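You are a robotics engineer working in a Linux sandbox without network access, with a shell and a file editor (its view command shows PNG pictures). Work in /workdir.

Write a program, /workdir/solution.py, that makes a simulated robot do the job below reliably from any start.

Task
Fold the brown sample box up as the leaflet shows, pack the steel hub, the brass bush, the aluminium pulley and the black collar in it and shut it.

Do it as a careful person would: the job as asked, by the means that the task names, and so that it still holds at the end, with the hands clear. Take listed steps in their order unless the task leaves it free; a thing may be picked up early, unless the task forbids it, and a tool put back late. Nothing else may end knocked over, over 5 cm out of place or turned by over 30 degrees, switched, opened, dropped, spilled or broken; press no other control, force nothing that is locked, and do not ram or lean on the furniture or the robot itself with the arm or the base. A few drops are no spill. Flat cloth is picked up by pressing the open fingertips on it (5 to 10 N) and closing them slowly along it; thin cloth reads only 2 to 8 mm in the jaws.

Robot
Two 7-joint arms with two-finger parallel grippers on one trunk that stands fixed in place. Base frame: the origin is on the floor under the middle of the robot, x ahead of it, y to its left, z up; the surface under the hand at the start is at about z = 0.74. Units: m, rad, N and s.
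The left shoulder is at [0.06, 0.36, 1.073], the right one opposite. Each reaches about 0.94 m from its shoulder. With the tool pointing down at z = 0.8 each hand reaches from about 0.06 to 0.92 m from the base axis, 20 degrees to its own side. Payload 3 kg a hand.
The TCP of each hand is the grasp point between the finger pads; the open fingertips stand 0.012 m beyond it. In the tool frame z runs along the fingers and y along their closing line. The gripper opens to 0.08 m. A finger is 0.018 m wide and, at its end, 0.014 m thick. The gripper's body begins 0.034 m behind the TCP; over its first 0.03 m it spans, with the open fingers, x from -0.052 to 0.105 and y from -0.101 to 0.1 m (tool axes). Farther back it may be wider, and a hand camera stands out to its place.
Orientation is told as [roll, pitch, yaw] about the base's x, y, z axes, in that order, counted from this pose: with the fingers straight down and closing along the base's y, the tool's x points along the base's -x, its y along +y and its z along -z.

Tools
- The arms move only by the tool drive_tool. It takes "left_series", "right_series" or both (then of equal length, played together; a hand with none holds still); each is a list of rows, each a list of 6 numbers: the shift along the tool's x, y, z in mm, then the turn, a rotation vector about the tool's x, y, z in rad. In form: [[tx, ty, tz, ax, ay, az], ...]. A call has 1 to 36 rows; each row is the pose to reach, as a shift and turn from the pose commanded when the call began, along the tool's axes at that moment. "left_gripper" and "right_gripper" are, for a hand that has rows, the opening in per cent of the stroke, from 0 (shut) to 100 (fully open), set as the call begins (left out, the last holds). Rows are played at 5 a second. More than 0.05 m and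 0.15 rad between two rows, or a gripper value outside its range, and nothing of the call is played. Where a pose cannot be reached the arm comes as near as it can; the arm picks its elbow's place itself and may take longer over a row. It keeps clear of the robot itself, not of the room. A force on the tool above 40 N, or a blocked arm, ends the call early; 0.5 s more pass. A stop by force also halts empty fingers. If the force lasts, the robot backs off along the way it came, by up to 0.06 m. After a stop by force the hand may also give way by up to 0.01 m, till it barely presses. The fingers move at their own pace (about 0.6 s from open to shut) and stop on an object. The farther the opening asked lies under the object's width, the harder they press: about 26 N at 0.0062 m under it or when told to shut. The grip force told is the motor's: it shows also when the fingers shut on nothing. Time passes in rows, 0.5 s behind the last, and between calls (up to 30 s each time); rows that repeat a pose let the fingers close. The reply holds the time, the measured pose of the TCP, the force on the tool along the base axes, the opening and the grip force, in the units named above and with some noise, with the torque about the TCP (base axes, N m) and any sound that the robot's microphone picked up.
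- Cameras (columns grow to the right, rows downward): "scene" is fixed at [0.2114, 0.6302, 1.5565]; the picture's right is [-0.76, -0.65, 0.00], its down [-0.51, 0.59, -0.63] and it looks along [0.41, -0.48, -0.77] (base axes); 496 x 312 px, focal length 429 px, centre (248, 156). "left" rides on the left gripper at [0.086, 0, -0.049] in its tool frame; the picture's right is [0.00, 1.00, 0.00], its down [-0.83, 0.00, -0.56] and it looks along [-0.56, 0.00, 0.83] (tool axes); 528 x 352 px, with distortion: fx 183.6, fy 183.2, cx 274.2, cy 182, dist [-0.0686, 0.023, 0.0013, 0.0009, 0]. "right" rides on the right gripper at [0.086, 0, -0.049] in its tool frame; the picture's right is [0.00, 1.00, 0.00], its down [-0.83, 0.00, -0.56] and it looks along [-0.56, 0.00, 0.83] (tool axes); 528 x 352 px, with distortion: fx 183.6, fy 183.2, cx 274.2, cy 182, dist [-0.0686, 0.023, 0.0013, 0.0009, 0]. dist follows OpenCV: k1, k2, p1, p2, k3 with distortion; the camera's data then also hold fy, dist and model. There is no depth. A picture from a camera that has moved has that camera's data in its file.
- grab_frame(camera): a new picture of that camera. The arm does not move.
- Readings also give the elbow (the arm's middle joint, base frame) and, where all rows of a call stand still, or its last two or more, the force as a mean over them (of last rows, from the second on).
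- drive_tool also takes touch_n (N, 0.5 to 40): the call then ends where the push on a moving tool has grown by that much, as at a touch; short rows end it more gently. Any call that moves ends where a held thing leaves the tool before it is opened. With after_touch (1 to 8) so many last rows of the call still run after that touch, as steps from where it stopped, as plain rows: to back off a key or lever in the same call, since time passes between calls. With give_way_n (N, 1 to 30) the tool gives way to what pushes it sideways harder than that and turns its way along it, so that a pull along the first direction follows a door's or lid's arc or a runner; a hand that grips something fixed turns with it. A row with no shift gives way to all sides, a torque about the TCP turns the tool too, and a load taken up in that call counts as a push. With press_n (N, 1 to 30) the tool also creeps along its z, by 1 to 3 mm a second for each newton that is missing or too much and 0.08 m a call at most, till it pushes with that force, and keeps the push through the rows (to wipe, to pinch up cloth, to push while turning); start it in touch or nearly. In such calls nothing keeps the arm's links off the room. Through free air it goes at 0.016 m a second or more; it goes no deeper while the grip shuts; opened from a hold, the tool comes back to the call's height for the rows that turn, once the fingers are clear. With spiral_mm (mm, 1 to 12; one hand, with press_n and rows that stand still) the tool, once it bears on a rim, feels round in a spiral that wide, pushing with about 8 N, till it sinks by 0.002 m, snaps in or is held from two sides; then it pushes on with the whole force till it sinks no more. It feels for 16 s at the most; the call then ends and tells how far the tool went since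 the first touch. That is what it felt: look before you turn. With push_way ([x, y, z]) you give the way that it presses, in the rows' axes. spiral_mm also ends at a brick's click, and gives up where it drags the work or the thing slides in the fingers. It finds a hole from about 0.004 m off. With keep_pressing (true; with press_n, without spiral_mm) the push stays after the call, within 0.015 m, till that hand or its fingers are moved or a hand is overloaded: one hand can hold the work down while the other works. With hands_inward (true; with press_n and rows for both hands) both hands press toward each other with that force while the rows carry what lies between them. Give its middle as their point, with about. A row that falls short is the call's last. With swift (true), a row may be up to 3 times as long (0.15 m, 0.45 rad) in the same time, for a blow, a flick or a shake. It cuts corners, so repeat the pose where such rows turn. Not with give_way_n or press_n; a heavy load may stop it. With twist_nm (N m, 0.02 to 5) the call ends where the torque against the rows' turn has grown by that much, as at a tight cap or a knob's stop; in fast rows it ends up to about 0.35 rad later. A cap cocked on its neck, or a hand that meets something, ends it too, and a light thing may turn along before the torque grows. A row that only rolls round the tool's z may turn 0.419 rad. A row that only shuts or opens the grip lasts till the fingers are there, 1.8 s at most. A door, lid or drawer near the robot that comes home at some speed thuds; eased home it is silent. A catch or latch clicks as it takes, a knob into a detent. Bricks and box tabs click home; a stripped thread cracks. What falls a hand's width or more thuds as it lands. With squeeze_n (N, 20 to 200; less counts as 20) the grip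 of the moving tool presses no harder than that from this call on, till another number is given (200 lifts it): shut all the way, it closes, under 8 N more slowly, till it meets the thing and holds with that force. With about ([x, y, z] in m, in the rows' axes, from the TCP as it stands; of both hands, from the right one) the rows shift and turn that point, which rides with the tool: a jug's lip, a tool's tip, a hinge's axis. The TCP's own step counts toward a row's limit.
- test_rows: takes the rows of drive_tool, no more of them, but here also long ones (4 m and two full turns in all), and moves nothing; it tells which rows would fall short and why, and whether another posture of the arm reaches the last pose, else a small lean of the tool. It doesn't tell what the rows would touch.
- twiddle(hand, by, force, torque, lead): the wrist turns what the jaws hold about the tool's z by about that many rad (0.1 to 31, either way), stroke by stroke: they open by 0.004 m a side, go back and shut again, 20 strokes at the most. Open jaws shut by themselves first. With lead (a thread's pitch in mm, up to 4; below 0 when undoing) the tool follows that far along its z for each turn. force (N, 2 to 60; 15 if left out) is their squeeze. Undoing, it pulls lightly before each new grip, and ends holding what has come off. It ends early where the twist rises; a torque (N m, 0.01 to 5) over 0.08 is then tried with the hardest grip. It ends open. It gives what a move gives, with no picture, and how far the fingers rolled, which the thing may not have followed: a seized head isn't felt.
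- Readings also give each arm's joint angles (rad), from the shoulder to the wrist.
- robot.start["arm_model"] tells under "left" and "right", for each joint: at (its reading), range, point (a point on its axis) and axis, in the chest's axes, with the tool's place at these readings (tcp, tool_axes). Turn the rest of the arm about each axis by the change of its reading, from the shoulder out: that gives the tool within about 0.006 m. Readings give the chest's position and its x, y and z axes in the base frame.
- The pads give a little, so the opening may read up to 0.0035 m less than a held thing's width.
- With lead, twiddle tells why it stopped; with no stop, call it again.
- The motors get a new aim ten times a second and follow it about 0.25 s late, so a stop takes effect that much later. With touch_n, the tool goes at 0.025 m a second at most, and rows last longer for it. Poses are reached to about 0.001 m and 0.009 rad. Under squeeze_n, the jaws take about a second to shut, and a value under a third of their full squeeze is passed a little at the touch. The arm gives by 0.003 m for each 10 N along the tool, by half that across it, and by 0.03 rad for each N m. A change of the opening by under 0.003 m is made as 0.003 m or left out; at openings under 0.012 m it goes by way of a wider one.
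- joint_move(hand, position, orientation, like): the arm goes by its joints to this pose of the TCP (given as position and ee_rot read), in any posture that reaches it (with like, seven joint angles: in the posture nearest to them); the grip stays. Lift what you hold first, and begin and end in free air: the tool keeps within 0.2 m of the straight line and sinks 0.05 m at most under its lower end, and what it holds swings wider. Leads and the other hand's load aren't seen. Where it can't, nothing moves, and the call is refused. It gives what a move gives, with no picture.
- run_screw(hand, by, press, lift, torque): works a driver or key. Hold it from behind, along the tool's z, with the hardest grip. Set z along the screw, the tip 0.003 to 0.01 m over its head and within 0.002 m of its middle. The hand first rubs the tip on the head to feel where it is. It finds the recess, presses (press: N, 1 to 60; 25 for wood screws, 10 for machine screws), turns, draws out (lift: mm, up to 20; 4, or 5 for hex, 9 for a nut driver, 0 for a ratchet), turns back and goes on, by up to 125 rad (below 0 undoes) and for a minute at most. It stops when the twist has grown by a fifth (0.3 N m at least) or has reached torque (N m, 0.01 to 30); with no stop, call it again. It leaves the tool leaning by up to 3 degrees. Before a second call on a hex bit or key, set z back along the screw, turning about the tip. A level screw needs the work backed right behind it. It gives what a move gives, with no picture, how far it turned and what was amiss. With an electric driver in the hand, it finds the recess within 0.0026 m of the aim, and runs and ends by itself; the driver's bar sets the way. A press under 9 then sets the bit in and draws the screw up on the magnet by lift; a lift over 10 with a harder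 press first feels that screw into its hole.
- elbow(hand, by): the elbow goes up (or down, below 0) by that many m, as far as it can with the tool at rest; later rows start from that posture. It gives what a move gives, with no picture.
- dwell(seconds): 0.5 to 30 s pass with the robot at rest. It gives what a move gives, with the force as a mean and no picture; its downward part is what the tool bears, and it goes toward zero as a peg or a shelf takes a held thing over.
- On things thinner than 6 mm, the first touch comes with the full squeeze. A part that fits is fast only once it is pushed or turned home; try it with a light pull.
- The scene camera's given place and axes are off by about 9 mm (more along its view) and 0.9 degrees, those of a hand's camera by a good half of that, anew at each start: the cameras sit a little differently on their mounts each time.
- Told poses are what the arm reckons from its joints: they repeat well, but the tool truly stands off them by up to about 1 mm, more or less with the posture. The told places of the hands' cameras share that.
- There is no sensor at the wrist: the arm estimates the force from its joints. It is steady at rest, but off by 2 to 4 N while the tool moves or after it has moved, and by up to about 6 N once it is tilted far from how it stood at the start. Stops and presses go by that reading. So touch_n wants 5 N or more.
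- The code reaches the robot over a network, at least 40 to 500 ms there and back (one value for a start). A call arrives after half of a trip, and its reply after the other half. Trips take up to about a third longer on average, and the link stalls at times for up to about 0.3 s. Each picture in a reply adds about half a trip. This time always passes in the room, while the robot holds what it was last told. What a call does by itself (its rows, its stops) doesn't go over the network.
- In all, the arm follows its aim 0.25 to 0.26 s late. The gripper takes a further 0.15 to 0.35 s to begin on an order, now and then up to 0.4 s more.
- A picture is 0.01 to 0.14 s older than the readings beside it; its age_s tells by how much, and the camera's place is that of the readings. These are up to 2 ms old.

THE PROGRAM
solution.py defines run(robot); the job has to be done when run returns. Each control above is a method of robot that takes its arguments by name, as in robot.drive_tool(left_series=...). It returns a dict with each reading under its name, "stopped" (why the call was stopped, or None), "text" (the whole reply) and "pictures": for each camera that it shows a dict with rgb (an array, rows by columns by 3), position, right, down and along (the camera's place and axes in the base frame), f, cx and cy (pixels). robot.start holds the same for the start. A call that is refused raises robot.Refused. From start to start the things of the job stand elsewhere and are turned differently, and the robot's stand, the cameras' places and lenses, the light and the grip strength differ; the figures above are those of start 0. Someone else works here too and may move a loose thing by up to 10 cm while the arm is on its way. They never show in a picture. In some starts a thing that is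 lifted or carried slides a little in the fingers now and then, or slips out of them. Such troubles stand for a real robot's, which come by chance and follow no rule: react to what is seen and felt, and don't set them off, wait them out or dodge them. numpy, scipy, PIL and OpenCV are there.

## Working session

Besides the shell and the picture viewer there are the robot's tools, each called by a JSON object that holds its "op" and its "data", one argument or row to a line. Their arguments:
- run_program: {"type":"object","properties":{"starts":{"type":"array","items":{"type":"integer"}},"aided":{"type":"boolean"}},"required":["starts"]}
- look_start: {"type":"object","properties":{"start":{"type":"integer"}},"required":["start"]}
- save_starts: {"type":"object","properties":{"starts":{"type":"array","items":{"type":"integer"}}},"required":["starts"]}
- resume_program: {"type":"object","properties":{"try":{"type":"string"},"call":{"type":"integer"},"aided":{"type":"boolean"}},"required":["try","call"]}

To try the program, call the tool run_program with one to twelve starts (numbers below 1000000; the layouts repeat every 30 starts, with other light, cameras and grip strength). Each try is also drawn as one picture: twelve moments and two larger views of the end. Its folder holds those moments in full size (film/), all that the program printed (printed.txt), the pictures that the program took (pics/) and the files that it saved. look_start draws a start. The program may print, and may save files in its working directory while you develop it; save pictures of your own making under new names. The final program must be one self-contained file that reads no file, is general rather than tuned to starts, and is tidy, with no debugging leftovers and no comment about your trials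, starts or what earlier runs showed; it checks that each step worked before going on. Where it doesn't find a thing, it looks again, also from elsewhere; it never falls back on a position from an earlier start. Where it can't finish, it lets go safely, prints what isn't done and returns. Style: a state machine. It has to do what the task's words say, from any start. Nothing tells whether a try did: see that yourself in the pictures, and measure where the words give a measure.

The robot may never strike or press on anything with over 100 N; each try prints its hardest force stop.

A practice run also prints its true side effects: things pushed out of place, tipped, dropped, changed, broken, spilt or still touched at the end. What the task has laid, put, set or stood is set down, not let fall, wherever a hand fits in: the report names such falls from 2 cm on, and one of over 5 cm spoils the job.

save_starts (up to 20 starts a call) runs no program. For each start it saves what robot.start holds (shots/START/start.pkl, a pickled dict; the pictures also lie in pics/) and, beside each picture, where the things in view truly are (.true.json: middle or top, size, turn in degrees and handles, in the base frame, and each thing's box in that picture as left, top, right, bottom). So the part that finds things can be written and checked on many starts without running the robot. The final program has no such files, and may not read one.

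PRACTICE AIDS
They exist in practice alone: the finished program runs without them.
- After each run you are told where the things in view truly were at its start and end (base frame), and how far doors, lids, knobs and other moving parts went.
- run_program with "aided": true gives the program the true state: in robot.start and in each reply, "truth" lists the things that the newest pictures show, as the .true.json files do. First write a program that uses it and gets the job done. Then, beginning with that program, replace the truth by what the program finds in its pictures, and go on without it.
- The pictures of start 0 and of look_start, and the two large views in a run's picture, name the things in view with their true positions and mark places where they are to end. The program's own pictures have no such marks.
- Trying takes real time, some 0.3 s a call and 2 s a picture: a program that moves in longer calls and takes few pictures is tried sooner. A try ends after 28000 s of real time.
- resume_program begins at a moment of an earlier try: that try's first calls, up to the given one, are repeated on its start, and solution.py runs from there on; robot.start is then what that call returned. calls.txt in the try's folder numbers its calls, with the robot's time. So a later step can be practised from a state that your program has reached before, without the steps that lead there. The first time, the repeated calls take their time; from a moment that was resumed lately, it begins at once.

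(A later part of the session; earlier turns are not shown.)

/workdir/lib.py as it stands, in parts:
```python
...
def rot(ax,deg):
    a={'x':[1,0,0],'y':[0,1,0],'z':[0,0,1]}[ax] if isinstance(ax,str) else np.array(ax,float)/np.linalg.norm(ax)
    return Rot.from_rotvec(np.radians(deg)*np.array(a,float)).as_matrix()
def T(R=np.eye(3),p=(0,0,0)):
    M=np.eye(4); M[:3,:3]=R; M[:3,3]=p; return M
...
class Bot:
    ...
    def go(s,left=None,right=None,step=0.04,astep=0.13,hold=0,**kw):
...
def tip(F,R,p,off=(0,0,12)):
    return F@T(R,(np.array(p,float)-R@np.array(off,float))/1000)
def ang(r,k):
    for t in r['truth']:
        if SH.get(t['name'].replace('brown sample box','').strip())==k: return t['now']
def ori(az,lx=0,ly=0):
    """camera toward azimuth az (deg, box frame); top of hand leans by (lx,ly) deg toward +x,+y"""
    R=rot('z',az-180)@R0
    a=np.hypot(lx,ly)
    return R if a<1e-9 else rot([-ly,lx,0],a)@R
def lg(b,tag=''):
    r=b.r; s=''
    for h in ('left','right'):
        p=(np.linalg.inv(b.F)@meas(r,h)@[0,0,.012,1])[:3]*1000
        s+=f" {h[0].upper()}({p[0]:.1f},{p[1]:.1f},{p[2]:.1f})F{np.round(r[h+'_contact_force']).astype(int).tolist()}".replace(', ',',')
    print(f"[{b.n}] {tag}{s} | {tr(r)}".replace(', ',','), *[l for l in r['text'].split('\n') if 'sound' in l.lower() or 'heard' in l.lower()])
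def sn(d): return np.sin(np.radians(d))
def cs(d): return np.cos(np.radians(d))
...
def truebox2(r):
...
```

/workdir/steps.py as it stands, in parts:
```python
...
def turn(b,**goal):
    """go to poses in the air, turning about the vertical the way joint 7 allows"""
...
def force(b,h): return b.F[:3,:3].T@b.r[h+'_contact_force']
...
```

{"op": "resume_program", "data": {
  "try": "034_start13",
  "call": 58,
  "aided": true
}}

```text
start 13: the program ran to its end; ended at 153 s after 40 calls; force stops 0; side effects: sample box is still touched; sample box left side is still touched; picture: runs/035_start13/film.png
truly, at the start (base frame, m): brown sample box middle [0.508, 0.151, 0.741], turned 0.0 degrees; steel hub middle [0.575, -0.122, 0.75], turned 137.0 degrees; brown sample box inside top [0.508, 0.153, 0.743], turned 0.0 degrees; brass bush middle [0.431, -0.043, 0.75], turned -177.0 degrees; aluminium pulley middle [0.55, -0.251, 0.75], turned -21.0 degrees; black collar middle [0.46, -0.185, 0.748], turned 71.0 degrees; brown sample box back wall middle [0.508, 0.252, 0.741], turned to -0.0 degrees (shut 90.0, open 0.0); brown sample box right back ear middle [0.618, 0.252, 0.741], turned to 0.0 degrees (shut 90.0, open 0.0); brown sample box right side middle [0.619, 0.152, 0.741], turned to 0.0 degrees (shut 90.0, open 0.0); brown sample box lid middle [0.508, 0.348, 0.741], turned to 0.0 degrees (shut 90.0, open 0.0); brown sample box right lid wing middle [0.608, 0.351, 0.741], turned to 0.0 degrees (shut 90.0, open 0.0); brown sample box left back ear middle [0.398, 0.251, 0.741], turned to 0.0 degrees (shut 90.0, open 0.0); brown sample box left side middle [0.398, 0.151, 0.741], turned to 0.0 degrees (shut 90.0, open 0.0);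 brown sample box left lid wing middle [0.407, 0.35, 0.741], turned to 0.0 degrees (shut 90.0, open 0.0); brown sample box front wall middle [0.509, 0.051, 0.741], turned to -0.0 degrees (shut 90.0, open 0.0); brown sample box right front ear middle [0.619, 0.049, 0.741], turned to -0.0 degrees (shut 90.0, open 0.0)
truly, at the end (base frame, m): brown sample box middle [0.525, 0.053, 0.741], turned -25.0 degrees; brown sample box inside top [0.525, 0.054, 0.743], turned -25.0 degrees; brown sample box left side middle [0.427, 0.099, 0.753], turned to 29.0 degrees (shut 90.0, open 0.0); brown sample box front wall middle [0.481, -0.038, 0.742], turned to 0.0 degrees (shut 90.0, open 0.0); brown sample box right side middle [0.625, 0.005, 0.742], turned to 0.0 degrees (shut 90.0, open 0.0); brown sample box left front ear middle [0.384, 0.006, 0.753], turned to 0.0 degrees (shut 90.0, open 0.0); brown sample box wall top middle [0.47, -0.063, 0.742], turned to -0.0 degrees (shut 90.0, open 0.0); brown sample box right front ear middle [0.58, -0.087, 0.742], turned to 0.0 degrees (shut 90.0, open 0.0); brown sample box left back ear middle [0.47, 0.189, 0.753], turned to 0.0 degrees (shut 90.0, open 0.0); brown sample box back wall middle [0.568, 0.144, 0.741], turned to 0.0 degrees (shut 90.0, open 0.0); brown sample box inner wall middle [0.458, -0.088, 0.742], turned to 0.0 degrees (shut 90.0, open 0.0); brown sample box right back ear middle [0.667, 0.096, 0.742], turned to 0.0 degrees (shut 90.0, open 0.0); brown sample box left lid wing middle [0.519, 0.276, 0.742], turned to 0.0 degrees (shut 90.0, open 0.0); brown sample box lid middle [0.609, 0.23, 0.742], turned to -0.0 degrees (shut 90.0, open 0.0); brown sample box right lid wing middle [0.701, 0.19, 0.742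], turned to 0.0 degrees (shut 90.0, open 0.0); brown sample box lid flap middle [0.648, 0.312, 0.742], turned to 0.0 degrees (shut 90.0, open 0.0)
truly, parts that move: brown sample box back wall turns from 90 (shut) to 0 (open) degrees: -0 at the start, -0 to -0 on the way, 0 at the end; brown sample box right back ear turns from 90 (shut) to 0 (open) degrees: 0 at the start, 0 to 0 on the way, 0 at the end; brown sample box right side turns from 90 (shut) to 0 (open) degrees: 0 at the start, 0 to 0 on the way, 0 at the end; brown sample box lid turns from 90 (shut) to 0 (open) degrees: 0 at the start, 0 to 0 on the way, -0 at the end; brown sample box right lid wing turns from 90 (shut) to 0 (open) degrees: 0 at the start, 0 to 0 on the way, 0 at the end; brown sample box left back ear turns from 90 (shut) to 0 (open) degrees: 0 at the start, 0 to 0 on the way, 0 at the end; brown sample box left side turns from 90 (shut) to 0 (open) degrees: 0 at the start, 0 to 29 on the way, 29 at the end; brown sample box left lid wing turns from 90 (shut) to 0 (open) degrees: 0 at the start, 0 to 0 on the way, 0 at the end
pre N8 1.0 | N-3 1.4 | N12 1.2 | N9 1.9 | N8 5.1 | N8 6.6 | N-1 0.5 | N-1 0.5 | 
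follow N12 0.3 | N10 0.9 | N11 4.1 | N11 6.9 | N9 10.0 | N13 -0.0 | 
walk N10 0.0 | N9 3.9 | N8 2.0 | N8 2.5 | N10 5.4 | N9 8.1 | N8 10.8 | N9 14.3 | N10 17.5 | N11 22.8 | N11 29.0 |
```

```bash
cd /workdir && ls && cat lib.py && cat steps.py && cat solution.py
```

```text
__pycache__
fing.pkl
kin.py
last.sh
lay.py
lib.py
pics
runs
shots
solution.py
start0
steps.py
v
vis.py
import numpy as np, cv2, pickle, os
from scipy.spatial.transform import Rotation as Rot
np.set_printoptions(precision=4, suppress=True, linewidth=200)
R0=np.diag([-1.,1,-1])
def rot(ax,deg):
    a={'x':[1,0,0],'y':[0,1,0],'z':[0,0,1]}[ax] if isinstance(ax,str) else np.array(ax,float)/np.linalg.norm(ax)
    return Rot.from_rotvec(np.radians(deg)*np.array(a,float)).as_matrix()
def T(R=np.eye(3),p=(0,0,0)):
    M=np.eye(4); M[:3,:3]=R; M[:3,3]=p; return M
def meas(r,h):
    return T(Rot.from_euler('xyz',r[h+'_ee_rot']).as_matrix()@R0, r[h+'_position'])
def interp(A,B,t):
    rv=Rot.from_matrix(A[:3,:3].T@B[:3,:3]).as_rotvec()
    return T(A[:3,:3]@Rot.from_rotvec(rv*t).as_matrix(), A[:3,3]*(1-t)+B[:3,3]*t)
def dist(A,B):
    return np.linalg.norm(A[:3,3]-B[:3,3]), Rot.from_matrix(A[:3,:3].T@B[:3,:3]).magnitude()
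def row(A,B):
    D=np.linalg.inv(A)@B
    return [float(v) for v in list(D[:3,3]*1000)+list(Rot.from_matrix(D[:3,:3]).as_rotvec())]
class Bot:
    def __init__(s,robot):
        s.robot=robot; s.r=robot.start; s.cmd={h:meas(s.r,h) for h in ('left','right')}; s.n=0
    def go(s,left=None,right=None,step=0.04,astep=0.13,hold=0,**kw):
        W={h:(w if isinstance(w,list) else [w]) for h,w in (('left',left),('right',right)) if w is not None}
        n=max(len(w) for w in W.values())
        for h in W: W[h]=[s.cmd[h]]+W[h]+[W[h][-1]]*(n-len(W[h]))
        P={h:[] for h in W}
        for i in range(n):
            k=1
            for h in W:
                d,a=dist(W[h][i],W[h][i+1]); k=max(k,int(np.ceil(d/step-1e-6)),int(np.ceil(a/astep-1e-6)))
            for h in W: P[h]+=[interp(W[h][i],W[h][i+1],(j+1)/k) for j in range(k)]
        for h in W: P[h]+=[P[h][-1]]*hold
        N=len(next(iter(P.values())))
        for i in range(0,N,36):
            a={h+'_series':[row(s.cmd[h],p) for p in P[h][i:i+36]] for h in P}
            s.r=s.robot.drive_tool(**a,**kw); s.n+=1
            for h in P: s.cmd[h]=P[h][i:i+36][-1]
            if s.r['stopped']:
                print('STOPPED',s.r['stopped'])
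                for h in P: s.cmd[h]=meas(s.r,h)
                break
            for h in P:
                d,a=dist(s.cmd[h],meas(s.r,h))
                f=np.linalg.norm(s.r[h+'_contact_force'])
                if d>0.003+f*0.0005 or a>0.03+f*0.004: print('SHORT',s.n,h,round(d,4),round(a,3),round(f),s.r[h+'_joint angles'])
                if d>0.015+f*0.0005 or a>0.15: raise SystemExit
        return s.r
    def pic(s,c):
        s.g=s.robot.grab_frame(camera=c); s.n+=1
        return s.g['pictures'][c]
SH={'left side':'Ls','right side':'Rs','left front ear':'Lf','right front ear':'Rf','left back ear':'Lb','right back ear':'Rb','front wall':'F','wall top':'Top','inner wall':'In','back wall':'B','lid':'Lid','left lid wing':'Lw','right lid wing':'Rw','lid flap':'Fl'}
def tr(r):
    out=[]
    for t in r.get('truth',[]):
        n=t['name'].replace('brown sample box','').strip()
        if n=='': out.insert(0,f"box{t['centre']} y{t['yaw']} t{t['tilt']}")
        elif n in SH and abs(t['now'])>0.4: out.append(f"{SH[n]}={t['now']}")
    return ' '.join(out)
def log(b,tag='',h='left'):
    r=b.r
    print(f"[{b.n}] {tag} p={np.array(r[h+'_position'])} F={r[h+'_contact_force']} w={r[h+'_width']} g={r[h+'_finger_force']} | {tr(r)}", [l for l in r['text'].split('\n') if 'sound' in l.lower() or 'heard' in l.lower()] or '')
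def truebox(r):
    th={t['name'].replace('brown sample box','').strip():t for t in r['truth']}
    loc={'left side':(-110.6,0),'right side':(110.6,0),'back wall':(0,100.8),'front wall':(0,-100.8),'inner wall':(0,-155.1),'left back ear':(-110.5,100.2),'right back ear':(110.5,100.2),'left front ear':(-110.5,-102.4),'right front ear':(110.5,-102.4),'lid':(0,196.5),'left lid wing':(-100.4,199.3),'right lid wing':(100.4,199.3),'lid flap':(0,287.3),'':(0,0)}
    A=np.array([loc[k] for k in th if k in loc])/1000; B=np.array([th[k]['centre'][:2] for k in th if k in loc])
    a=(A-A.mean(0))@[1,1j]; c=(B-B.mean(0))@[1,1j]
    y=np.angle((a.conj()*c).sum()); R=rot('z',np.degrees(y))
    o=B.mean(0)-R[:2,:2]@A.mean(0)
    return T(R,[o[0],o[1],0.74])
def tip(F,R,p,off=(0,0,12)):
    return F@T(R,(np.array(p,float)-R@np.array(off,float))/1000)
def ang(r,k):
    for t in r['truth']:
        if SH.get(t['name'].replace('brown sample box','').strip())==k: return t['now']
def ori(az,lx=0,ly=0):
    """camera toward azimuth az (deg, box frame); top of hand leans by (lx,ly) deg toward +x,+y"""
    R=rot('z',az-180)@R0
    a=np.hypot(lx,ly)
    return R if a<1e-9 else rot([-ly,lx,0],a)@R
def lg(b,tag=''):
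    r=b.r; s=''
    for h in ('left','right'):
        p=(np.linalg.inv(b.F)@meas(r,h)@[0,0,.012,1])[:3]*1000
        s+=f" {h[0].upper()}({p[0]:.1f},{p[1]:.1f},{p[2]:.1f})F{np.round(r[h+'_contact_force']).astype(int).tolist()}".replace(', ',',')
    print(f"[{b.n}] {tag}{s} | {tr(r)}".replace(', ',','), *[l for l in r['text'].split('\n') if 'sound' in l.lower() or 'heard' in l.lower()])
def sn(d): return np.sin(np.radians(d))
def cs(d): return np.cos(np.radians(d))
def thing(r,name):
    for t in r['truth']:
        if t['name']==name: return t
def truebox2(r):
    th={t['name'].replace('brown sample box','').strip():t for t in r['truth']}
    loc={'left side':(-86.5,0),'right side':(86.5,0),'back wall':(0,76.6),'front wall':(0,-76.6)}
    A=[(0,0)]+[loc[k] for k in th if k in loc]; B=[th['']['centre'][:2]]+[th[k]['pivot'][:2] for k in th if k in loc]
    A=np.array(A)/1000; B=np.array(B)
    a=(A-A.mean(0))@[1,1j]; c=(B-B.mean(0))@[1,1j]
    y=np.angle((a.conj()*c).sum()+0.01*np.exp(1j*np.radians(th['']['yaw']))); R=rot('z',np.degrees(y))
    o=B.mean(0)-R[:2,:2]@A.mean(0)
    return T(R,[o[0],o[1],0.74])
W0=T(p=[0,0,0.74])
from lib import *
PARTS={'steel hub':24,'brass bush':16,'aluminium pulley':24,'black collar':20}
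def parts(b):
    b.pic('right'); b.r=b.robot.dwell(seconds=0.5)
    return {n:np.array(thing(b.r,n)['centre'][:2])*1000 for n in PARTS if thing(b.r,n)}
def freeaz(P,name,p):
    best=None
    for az in range(180,360,15):
        d=np.array([-sn(az),cs(az)]); c=min([99]+[np.linalg.norm(p+s*d*k-q)-PARTS[n]-12 for n,q in P.items() if n!=name for s in(1,-1) for k in (30,47)])
        if best is None or min(c,15)>best[0]: best=(min(c,15),az)
    return best[1]
def park(b,name,xy):
    P=parts(b); p=P[name]; az=freeaz(P,name,p)
    b.go(right=tip(W0,ori(az),[*p,60]),right_gripper=100)
    P=parts(b); p=P[name]; az=freeaz(P,name,p)
    b.go(right=tip(W0,ori(az),[*p,35])); b.go(right=tip(W0,ori(az),[*p,4]),step=0.005)
    b.go(right=b.cmd['right'],right_gripper=0,squeeze_n=25,hold=5); print(name,b.r['right_width'])
    b.go(right=[tip(W0,ori(az),[*p,35]),tip(W0,ori(270),[*xy,35])]); b.go(right=tip(W0,ori(270),[*xy,7]),step=0.005)
    b.go(right=tip(W0,ori(270),[*xy,4]),step=0.001)
    b.go(right=b.cmd['right'],right_gripper=75,hold=2); b.go(right=tip(W0,ori(270),[*xy,150]))
def drag(b,G):
    F=truebox(b.r)
    def P(F,z): return tip(F,ori(270),[0,-100,z])
    b.go(left=[P(F,60),P(F,10),P(F,6)],left_gripper=100); b.go(left=P(F,2),step=0.001)
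    b.go(left=P(F,-1),step=0.002)
    b.go(left=[P(interp(F,G,t),-1) for t in np.linspace(0,1,13)[1:]],step=0.02); lg(b,'drag')
    b.go(left=[P(G,4),P(G,60)])
def look(b):
    b.pic('left'); b.r=b.robot.dwell(seconds=0.5)
def turn(b,**goal):
    """go to poses in the air, turning about the vertical the way joint 7 allows"""
    W={}
    for h,G in goal.items():
        A=b.cmd[h]; dead=88 if h=='right' else -71
        az=lambda M: (np.degrees(np.arctan2(-M[0,1],M[1,1]))+180-dead)%360 if 0 else (np.degrees(np.arctan2(M[0,1],-M[1,1]))-dead)%360
        a0,a1=az(A),az(G); d=a1-a0
        G0=T(rot('z',-d)@G[:3,:3],G[:3,3]); W[h]=[]
        for t in (1/3,2/3,1):
            M=interp(A,G0,t); M[:3,:3]=rot('z',d*t)@M[:3,:3]; W[h].append(M)
    b.go(**W)
def force(b,h): return b.F[:3,:3].T@b.r[h+'_contact_force']
def lift_side(b,s,top=36,N=12,lean=1):
    F=b.F=truebox2(b.r); w,h=('left','right') if s<0 else ('right','left')
    az=180 if s<0 else 0
    def W(e,z,lean): return tip(F,ori(az,-s*lean),[s*e,s*15,z],(-9,0,12))
    def Hd(z): return tip(F,ori(s*90,0,s*17),[-s*30,s*30,z],(9,0,12))
    turn(b,**{h:Hd(100),w:W(170,100,0)})
    b.go(**{w:[W(139,20,lean),W(139,8,lean),W(139,4,lean),W(139,3,lean)],h:[Hd(25),Hd(12),Hd(7),Hd(6)]},**{w+'_gripper':100,h+'_gripper':70})
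    b.go(**{w:W(139,-0.5,lean),h:Hd(2)},step=0.0007); b.go(**{h:Hd(-6)},step=0.002); lg(b,'down')
    e=132; b.go(**{w:W(e,-0.5,lean)},step=0.001)
    for i in range(5):
        n=s*force(b,w)[0]
        if n>N-1: break
        e-=min(4,(N-n)/1.3); b.go(**{w:W(e,-0.5,lean)},step=0.001)
    lg(b,f'in {e:.1f}')
    def arc(t): return W(e+48.5*(cs(t)-1)+1.5*sn(t), 48.5*sn(t)+1.5*(1-cs(t))-0.5,lean-t/10)
    t0=0
    for t in (4,8,14,20,28,top):
        b.go(**{w:[arc(a) for a in np.linspace(t0,t,4)[1:]]}); lg(b,f'arc {t}'); t0=t
    b.go(**{w:[W(140,30,0),W(160,60,0)]},step=0.01); b.go(**{h:[Hd(5),Hd(60)]}); lg(b,'rest')
import sys; sys.path.insert(0,'/workdir')
from steps import *
def run(robot):
    b=Bot(robot); b.pic('left'); b.r=robot.dwell(seconds=0.5)
    F=b.F=truebox2(b.r); s=-1
    def Hd(z): return tip(F,ori(s*90,0,s*17),[-s*30,s*30,z],(9,0,12))
    b.go(right=Hd(-7),step=0.002)
    def W(e,z,lean,yaw=0,roll=0): return tip(F,rot('z',yaw)@rot('x',roll)@ori(180,lean),[-e,-15,z],(-9,0,12))
    def st(): return f"N{-force(b,'left')[0]:.0f} {ang(b.r,'Ls')} | "
    def engage(N,lean,yaw=0):
        b.go(left=[W(141,10,lean,yaw),W(141,4,lean,yaw),W(141,3,lean,yaw)],step=0.01); b.go(left=W(141,-0.5,lean,yaw),step=0.0007)
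        e=131; b.go(left=W(e,-0.5,lean,yaw),step=0.0015)
        for i in range(4):
            n=-force(b,'left')[0]
            if n>N-1: break
            e-=min(4,(N-n)/1.0); b.go(left=W(e,-0.5,lean,yaw),step=0.001)
        return e
    def arc(e,t): return e+48.5*(cs(t)-1)+1.5*sn(t), 48.5*sn(t)-0.5
    # gentle pre-raise then retry
    e=engage(7,1); b.go(left=W(*arc(e,4),1),step=0.001); o='pre '+st(); b.go(left=W(141,3,1),step=0.002); o+=st()
    e=engage(10,1); o+=st()
    for t in (4,7,10,13,16): b.go(left=W(*arc(e,t),1),step=0.001); o+=st()
    print(o)
    e=engage(10,5); o='follow '+st()
    for t in (4,7,10,13,16): b.go(left=W(*arc(e,t),max(5,t)),step=0.001); o+=st()
    print(o)
    e=engage(8,2,3); o='walk '+st()
    b.go(left=W(e,1.7,2,3,-2.7),step=0.001,astep=0.01); o+=st()
    b.go(left=W(e,1.7,2,-3,-2.7),astep=0.02); o+=st()
    for t in (4,7,10,13,16,20,25,30): b.go(left=W(*arc(e-1,t+2.7),2,-3,-2.7),step=0.001); o+=st()
    print(o)
```

View /workdir/start0/pics/000_scene.png

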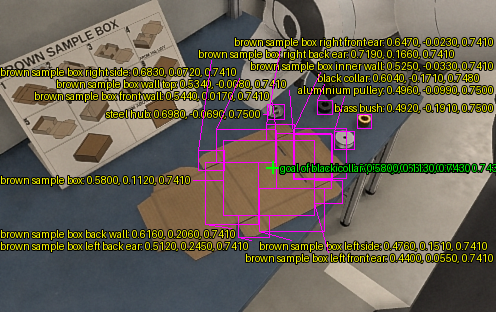

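```bash
cd /workdir && cat runs/031_start13/solution.py; python3 -c "
import json
d=json.load(open('shots/13/pics/000_scene.true.json')) if 0 else None
import glob
f=glob.glob('shots/13/pics/*true.json')+glob.glob('shots/13/*true.json'); print(f)
d=json.load(open(f[0])); d=d if isinstance(d,list) else d.get('things',d)
for t in d[:4]: print(t)
"; cat last.sh; cat vis.py; ls pics start0/pics; cat runs/028_start13/calls.txt | tail -15
```

```text
import sys; sys.path.insert(0,'/workdir')
from steps import *
def run(robot):
    b=Bot(robot); look(b)
    lift_side(b,-1); lift_side(b,1)
    if min(ang(b.r,'Ls'),ang(b.r,'Rs'))<5: return
    F=b.F=truebox2(b.r)
    def P(e,z,lean):
        return dict(left=tip(F,ori(180,lean),[-e,0,z],(-9,0,12)),right=tip(F,ori(0,-lean),[e,0,z],(-9,0,12)))
    def PP(l):
        ps=[P(*a) for a in l]; return {h:[p[h] for p in ps] for h in ('left','right')}
    turn(b,**P(150,80,0))
    b.go(**PP([(142,30,-5),(142,4,-5)]),step=0.01)
    def arc(t,sq): return (86.5+48.5*cs(t)+1.5*sn(t)-sq, 48.5*sn(t)-8,-8)
    b.go(**PP([arc(15,0),arc(15,3),arc(25,5),arc(35,5),arc(45,4),arc(55,3)]),step=0.003); lg(b,'55')
    def over(t): return (86.5+38*cs(t)+1.5*sn(t)-2,1.5+38*sn(t)-1.5*cs(t)-max(0,t-90)/30,-10-min(10,(t-90)/2))
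    b.go(**PP([(100,36,-10),over(90)]),step=0.006); lg(b,'90')
    b.go(**P(122,37,-10),step=0.006,hold=3); lg(b,'rest')
    b.go(**PP([over(t) for t in (90,105,120)]),step=0.006); lg(b,'120')
    b.go(**PP([over(105),over(90),(110,37,-10)]),step=0.006,hold=3); lg(b,'rest')
    b.go(**PP([over(t) for t in (90,105,120)]),step=0.006); b.r=robot.dwell(seconds=15); lg(b,'120 dwell')
    b.go(**PP([over(105),over(90),(110,37,-10)]),step=0.006,hold=3); lg(b,'rest')
    b.go(**PP([over(t) for t in (90,105,120,130,140)]),step=0.006); lg(b,'140')
    b.go(**PP([over(120),over(105),over(90),(110,37,-10)]),step=0.006,hold=3); lg(b,'rest')
    b.r=robot.dwell(seconds=30); lg(b,'rest 30')
['shots/13/pics/000_scene.true.json', 'shots/13/pics/000_right.true.json', 'shots/13/pics/000_left.true.json']
{'name': 'brown sample box', 'centre': [0.508, 0.151, 0.741], 'size': [0.173, 0.153, 0.003], 'yaw': 0.0, 'tilt': 0, 'foot_top_z': [0.74, 0.743], 'box': [196, 157, 278, 213]}
{'name': 'steel hub', 'centre': [0.575, -0.122, 0.75], 'size': [0.048, 0.048, 0.02], 'yaw': 137.0, 'tilt': 0, 'foot_top_z': [0.74, 0.76], 'box': [255, 118, 270, 130]}
{'name': 'brown sample box inside', 'top': [0.508, 0.153, 0.743], 'size': [0.146, 0.116], 'yaw': 0.0}
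{'name': 'brass bush', 'centre': [0.431, -0.043, 0.75], 'size': [0.032, 0.032, 0.021], 'yaw': -177.0, 'tilt': 0, 'foot_top_z': [0.74, 0.761], 'box': [287, 144, 298, 156]}
#!/bin/bash
d=$(ls -dt /workdir/runs/*/ | head -1); echo $d; head -${1:-100} $d/printed.txt | cut -c1-220
import numpy as np, cv2, json, pickle
def loadpic(path):
    d=json.load(open(path+'.json')); d={k:(np.array(v) if isinstance(v,list) else v) for k,v in d.items()}
    d['rgb']=cv2.imread(path+'.png')[...,::-1].copy(); return d
def project(c,P):
    P=np.asarray(P,float)-c['position']
    z=P@c['along']; x=P@c['right']/z; y=P@c['down']/z
    if 'dist' in c:
        k1,k2,p1,p2,k3=c['dist']; r2=x*x+y*y; s=1+r2*(k1+r2*(k2+r2*k3))
        x,y=x*s+2*p1*x*y+p2*(r2+2*x*x), y*s+p1*(r2+2*y*y)+2*p2*x*y
    return np.stack([c['f']*x+c['cx'],c.get('fy',c['f'])*y+c['cy']],-1)
def rectify(c,o,yaw,xr,yr,res,z):
    xs=np.arange(xr[0],xr[1],res); ys=np.arange(yr[1],yr[0],-res)
    X,Y=np.meshgrid(xs,ys); a=np.radians(yaw)
    P=np.stack([o[0]+X*np.cos(a)-Y*np.sin(a),o[1]+X*np.sin(a)+Y*np.cos(a),0*X+z],-1)
    uv=project(c,P).astype(np.float32)
    return cv2.remap(c['rgb'],uv[...,0]-0.5,uv[...,1]-0.5,cv2.INTER_CUBIC)
pics:

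start0/pics:
000_left.json
000_left.png
000_right.json
000_right.png
000_scene.json
000_scene.png
39 62.1 s drive_tool
40 64.3 s drive_tool
41 66.3 s drive_tool
42 66.5 s grab_frame
43 67.7 s dwell
44 67.9 s grab_frame
45 69.1 s dwell
46 73.0 s drive_tool
47 74.5 s drive_tool
48 75.6 s drive_tool
49 78.7 s drive_tool
50 80.0 s drive_tool
51 82.2 s drive_tool
52 82.4 s grab_frame
53 83.6 s dwell
```

```bash
cd /workdir && cat >> steps.py <<'EOF'
def lift_side(b,s,top=38,N=9):
    F=b.F=truebox2(b.r); w,h=('left','right') if s<0 else ('right','left'); k='Ls' if s<0 else 'Rs'
    E=F@T(rot('z',0 if s>0 else 180))
    def W(e,z,yaw=0,roll=0,lean=2): return tip(E,rot('z',yaw)@rot('x',roll)@ori(0,-lean),[e,15,z],(-9,0,12))
    def Hd(z): return tip(F,ori(s*90,0,s*17),[-s*30,s*30,z],(9,0,12))
    def st(): return f"N{s*force(b,w)[0]:.0f} {ang(b.r,k)} | "
    turn(b,**{h:Hd(100),w:W(170,100,3)})
    b.go(**{w:[W(142,20,3),W(142,8,3),W(142,4,3),W(142,3,3)],h:[Hd(25),Hd(12),Hd(7),Hd(6)]},**{w+'_gripper':100,h+'_gripper':70})
    b.go(**{w:W(142,-0.5,3),h:Hd(2)},step=0.0007); b.go(**{h:Hd(-7)},step=0.002); lg(b,'down')
    e=132; b.go(**{w:W(e,-0.5,3)},step=0.0015)
    for i in range(5):
        n=s*force(b,w)[0]
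        if n>N-1: break
        e-=min(4,(N-n)); b.go(**{w:W(e,-0.5,3)},step=0.001)
    o=f'in {e:.1f} '+st()
    b.go(**{w:W(e,1.7,3,2.7)},step=0.001,astep=0.01); o+=st()
    b.go(**{w:W(e,1.7,-3,2.7)},astep=0.02); o+=st()
    def arc(t): return W(e-1+48.5*(cs(t)-1)+1.5*sn(t), 48.5*sn(t)-0.5,-3,2.7)
    t0=2.7
    for t in (8,14,20,28,top):
        b.go(**{w:[arc(a) for a in np.linspace(t0,t,5)[1:]]}); o+=st(); t0=t
    print(o)
    b.go(**{w:[W(142,25,-3,2.7),W(160,60)]},step=0.01); b.go(**{h:[Hd(5),Hd(60)]}); lg(b,'rest')
EOF
cp runs/031_start13/solution.py solution.py
```

```text
(no output)
```

{"op": "resume_program", "data": {
  "try": "028_start13",
  "call": 53,
  "aided": true
}}

```text
start 13: the program ran to its end; ended at 151 s after 40 calls; force stops 0; side effects: none; picture: runs/036_start13/film.png
truly, at the start (base frame, m): brown sample box middle [0.508, 0.151, 0.741], turned 0.0 degrees; steel hub middle [0.575, -0.122, 0.75], turned 137.0 degrees; brown sample box inside top [0.508, 0.153, 0.743], turned 0.0 degrees; brass bush middle [0.431, -0.043, 0.75], turned -177.0 degrees; aluminium pulley middle [0.55, -0.251, 0.75], turned -21.0 degrees; black collar middle [0.46, -0.185, 0.748], turned 71.0 degrees; brown sample box back wall middle [0.508, 0.252, 0.741], turned to -0.0 degrees (shut 90.0, open 0.0); brown sample box right back ear middle [0.618, 0.252, 0.741], turned to 0.0 degrees (shut 90.0, open 0.0); brown sample box right side middle [0.619, 0.152, 0.741], turned to 0.0 degrees (shut 90.0, open 0.0); brown sample box lid middle [0.508, 0.348, 0.741], turned to 0.0 degrees (shut 90.0, open 0.0); brown sample box right lid wing middle [0.608, 0.351, 0.741], turned to 0.0 degrees (shut 90.0, open 0.0); brown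 sample box left back ear middle [0.398, 0.251, 0.741], turned to 0.0 degrees (shut 90.0, open 0.0); brown sample box left side middle [0.398, 0.151, 0.741], turned to 0.0 degrees (shut 90.0, open 0.0); brown sample box left lid wing middle [0.407, 0.35, 0.741], turned to 0.0 degrees (shut 90.0, open 0.0); brown sample box front wall middle [0.509, 0.051, 0.741], turned to -0.0 degrees (shut 90.0, open 0.0); brown sample box right front ear middle [0.619, 0.049, 0.741], turned to -0.0 degrees (shut 90.0, open 0.0)
truly, at the end (base frame, m): brown sample box middle [0.501, 0.061, 0.742], turned -25.0 degrees; steel hub middle [0.699, -0.329, 0.75], turned -134.0 degrees; brown sample box inside top [0.501, 0.062, 0.743], turned -25.0 degrees; brass bush middle [0.619, -0.329, 0.75], turned -82.0 degrees; aluminium pulley middle [0.55, -0.251, 0.75], turned -21.0 degrees; black collar middle [0.399, -0.329, 0.748], turned 161.0 degrees; brown sample box back wall middle [0.543, 0.152, 0.742], turned to -0.0 degrees (shut 90.0, open 0.0); brown sample box right side middle [0.601, 0.014, 0.742], turned to 0.7 degrees (shut 90.0, open 0.0); brown sample box right back ear middle [0.643, 0.106, 0.742], turned to 0.0 degrees (shut 90.0, open 0.0); brown sample box left side middle [0.4, 0.107, 0.742], turned to 0.0 degrees (shut 90.0, open 0.0); brown sample box left back ear middle [0.442, 0.198, 0.742], turned to 0.0 degrees (shut 90.0, open 0.0); brown sample box front wall middle [0.459, -0.031, 0.742], turned to 0.0 degrees (shut 90.0, open 0.0); brown sample box right front ear middle [0.558, -0.079, 0.742], turned to 0.0 degrees (shut 90.0, open 0.0); brown sample box wall top middle [0.447, -0.056, 0.742], turned to -0.0 degrees (shut 90.0, open 0.0); brown sample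 box lid middle [0.582, 0.239, 0.741], turned to 0.0 degrees (shut 90.0, open 0.0); brown sample box left front ear middle [0.357, 0.013, 0.742], turned to 0.0 degrees (shut 90.0, open 0.0)
truly, parts that move: brown sample box back wall turns from 90 (shut) to 0 (open) degrees: -0 at the start, -0 to -0 on the way, -0 at the end; brown sample box right back ear turns from 90 (shut) to 0 (open) degrees: 0 at the start, 0 to 0 on the way, 0 at the end; brown sample box right side turns from 90 (shut) to 0 (open) degrees: 0 at the start, 0 to 4.8 on the way, 0.7 at the end; brown sample box lid turns from 90 (shut) to 0 (open) degrees: 0 at the start, 0 to 0 on the way, 0 at the end; brown sample box right lid wing turns from 90 (shut) to 0 (open) degrees: 0 at the start, 0 to 0 on the way, 0 at the end; brown sample box left back ear turns from 90 (shut) to 0 (open) degrees: 0 at the start, 0 to 0 on the way, 0 at the end; brown sample box left side turns from 90 (shut) to 0 (open) degrees: 0 at the start, 0 to 0 on the way, 0 at the end; brown sample box left lid wing turns from 90 (shut) to 0 (open) degrees: 0 at the start, 0 to 0 on the way, 0 at the end
SHORT 2 left 0.0104 0.015 4 [0.855, -0.017, -0.169, 2.752, 0.024, 0.436, 0.298]
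SHORT 3 left 0.0109 0.015 2 [0.841, 0.365, -0.119, 2.615, 0.284, 0.202, 0.087]
SHORT 4 left 0.0108 0.015 3 [0.834, 0.379, -0.11, 2.611, 0.29, 0.194, 0.082]
[5] down L(-146.6,-10.8,8.6)F[1,-2,1] R(30.1,-21.6,6.4)F[-7,-2,25] | box[0.52,0.053,0.741] y-25.0 t0
SHORT 6 left 0.0109 0.015 1 [0.833, 0.391, -0.117, 2.58, 0.281, 0.213, 0.084]
SHORT 7 left 0.0103 0.015 1 [0.831, 0.398, -0.119, 2.569, 0.279, 0.218, 0.082]
SHORT 8 left 0.0106 0.015 2 [0.829, 0.403, -0.12, 2.557, 0.278, 0.225, 0.082]
SHORT 9 left 0.0103 0.015 2 [0.826, 0.408, -0.122, 2.545, 0.274, 0.23, 0.08]
SHORT 10 left 0.0101 0.017 7 [0.831, 0.412, -0.127, 2.539, 0.271, 0.234, 0.087]
SHORT 11 left 0.0113 0.022 4 [0.824, 0.417, -0.126, 2.525, 0.274, 0.239, 0.084]
SHORT 12 left 0.0106 0.014 2 [0.749, 0.407, -0.058, 2.529, 0.323, 0.237, 0.014]
SHORT 13 left 0.0118 0.024 4 [0.709, 0.405, -0.033, 2.529, 0.302, 0.241, -0.077]
SHORT 14 left 0.0108 0.016 2 [0.719, 0.396, -0.042, 2.529, 0.29, 0.251, -0.072]
SHORT 15 left 0.0107 0.013 2 [0.73, 0.38, -0.054, 2.531, 0.278, 0.265, -0.061]
SHORT 16 left 0.0109 0.013 2 [0.737, 0.365, -0.061, 2.532, 0.269, 0.279, -0.052]
SHORT 17 left 0.0106 0.013 2 [0.74, 0.351, -0.07, 2.527, 0.26, 0.297, -0.047]
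SHORT 18 left 0.0109 0.013 2 [0.744, 0.335, -0.079, 2.52, 0.248, 0.321, -0.04]
in 113.3 N3 0.0 | N-1 0.0 | N-2 0.0 | N-0 0.0 | N-1 0.0 | N-1 0.0 | N0 0.0 | N-0 0.0 | 
SHORT 19 left 0.0102 0.019 3 [0.867, 0.141, -0.169, 2.714, 0.089, 0.325, 0.201]
[20] rest L(-164.0,-10.4,67.9)F[1,0,0] R(29.8,-22.2,63.4)F[0,2,0] | box[0.521,0.053,0.742] y-25.0 t0
SHORT 21 left 0.0114 0.014 2 [0.286, 0.29, 0.202, 2.309, 0.447, 0.579, -1.888]
SHORT 22 left 0.0107 0.015 2 [0.264, 0.536, 0.237, 2.26, 0.485, 0.387, -1.969]
SHORT 23 left 0.0112 0.015 3 [0.262, 0.543, 0.239, 2.258, 0.485, 0.382, -1.972]
SHORT 24 left 0.0125 0.016 7 [0.26, 0.564, 0.243, 2.251, 0.487, 0.365, -1.977]
[24] down L(-25.6,28.0,5.3)F[0,1,7] R(150.7,15.8,1.5)F[0,2,2] | box[0.521,0.053,0.741] y-25.0 t0
in 116.1 N5 -0.0 | N4 4.8 | N5 1.0 | N3 3.9 | N-0 0.7 | N1 0.7 | N-0 0.7 | N-1 0.7 | 
SHORT 39 left 0.0111 0.016 3 [0.257, 0.389, 0.237, 2.302, 0.452, 0.489, -1.911]
[39] rest L(-26.3,28.2,70.5)F[2,-2,-2] R(168.9,14.9,61.2)F[-2,3,-1] | box[0.501,0.061,0.742] y-25.0 t0 Rs=0.7
```

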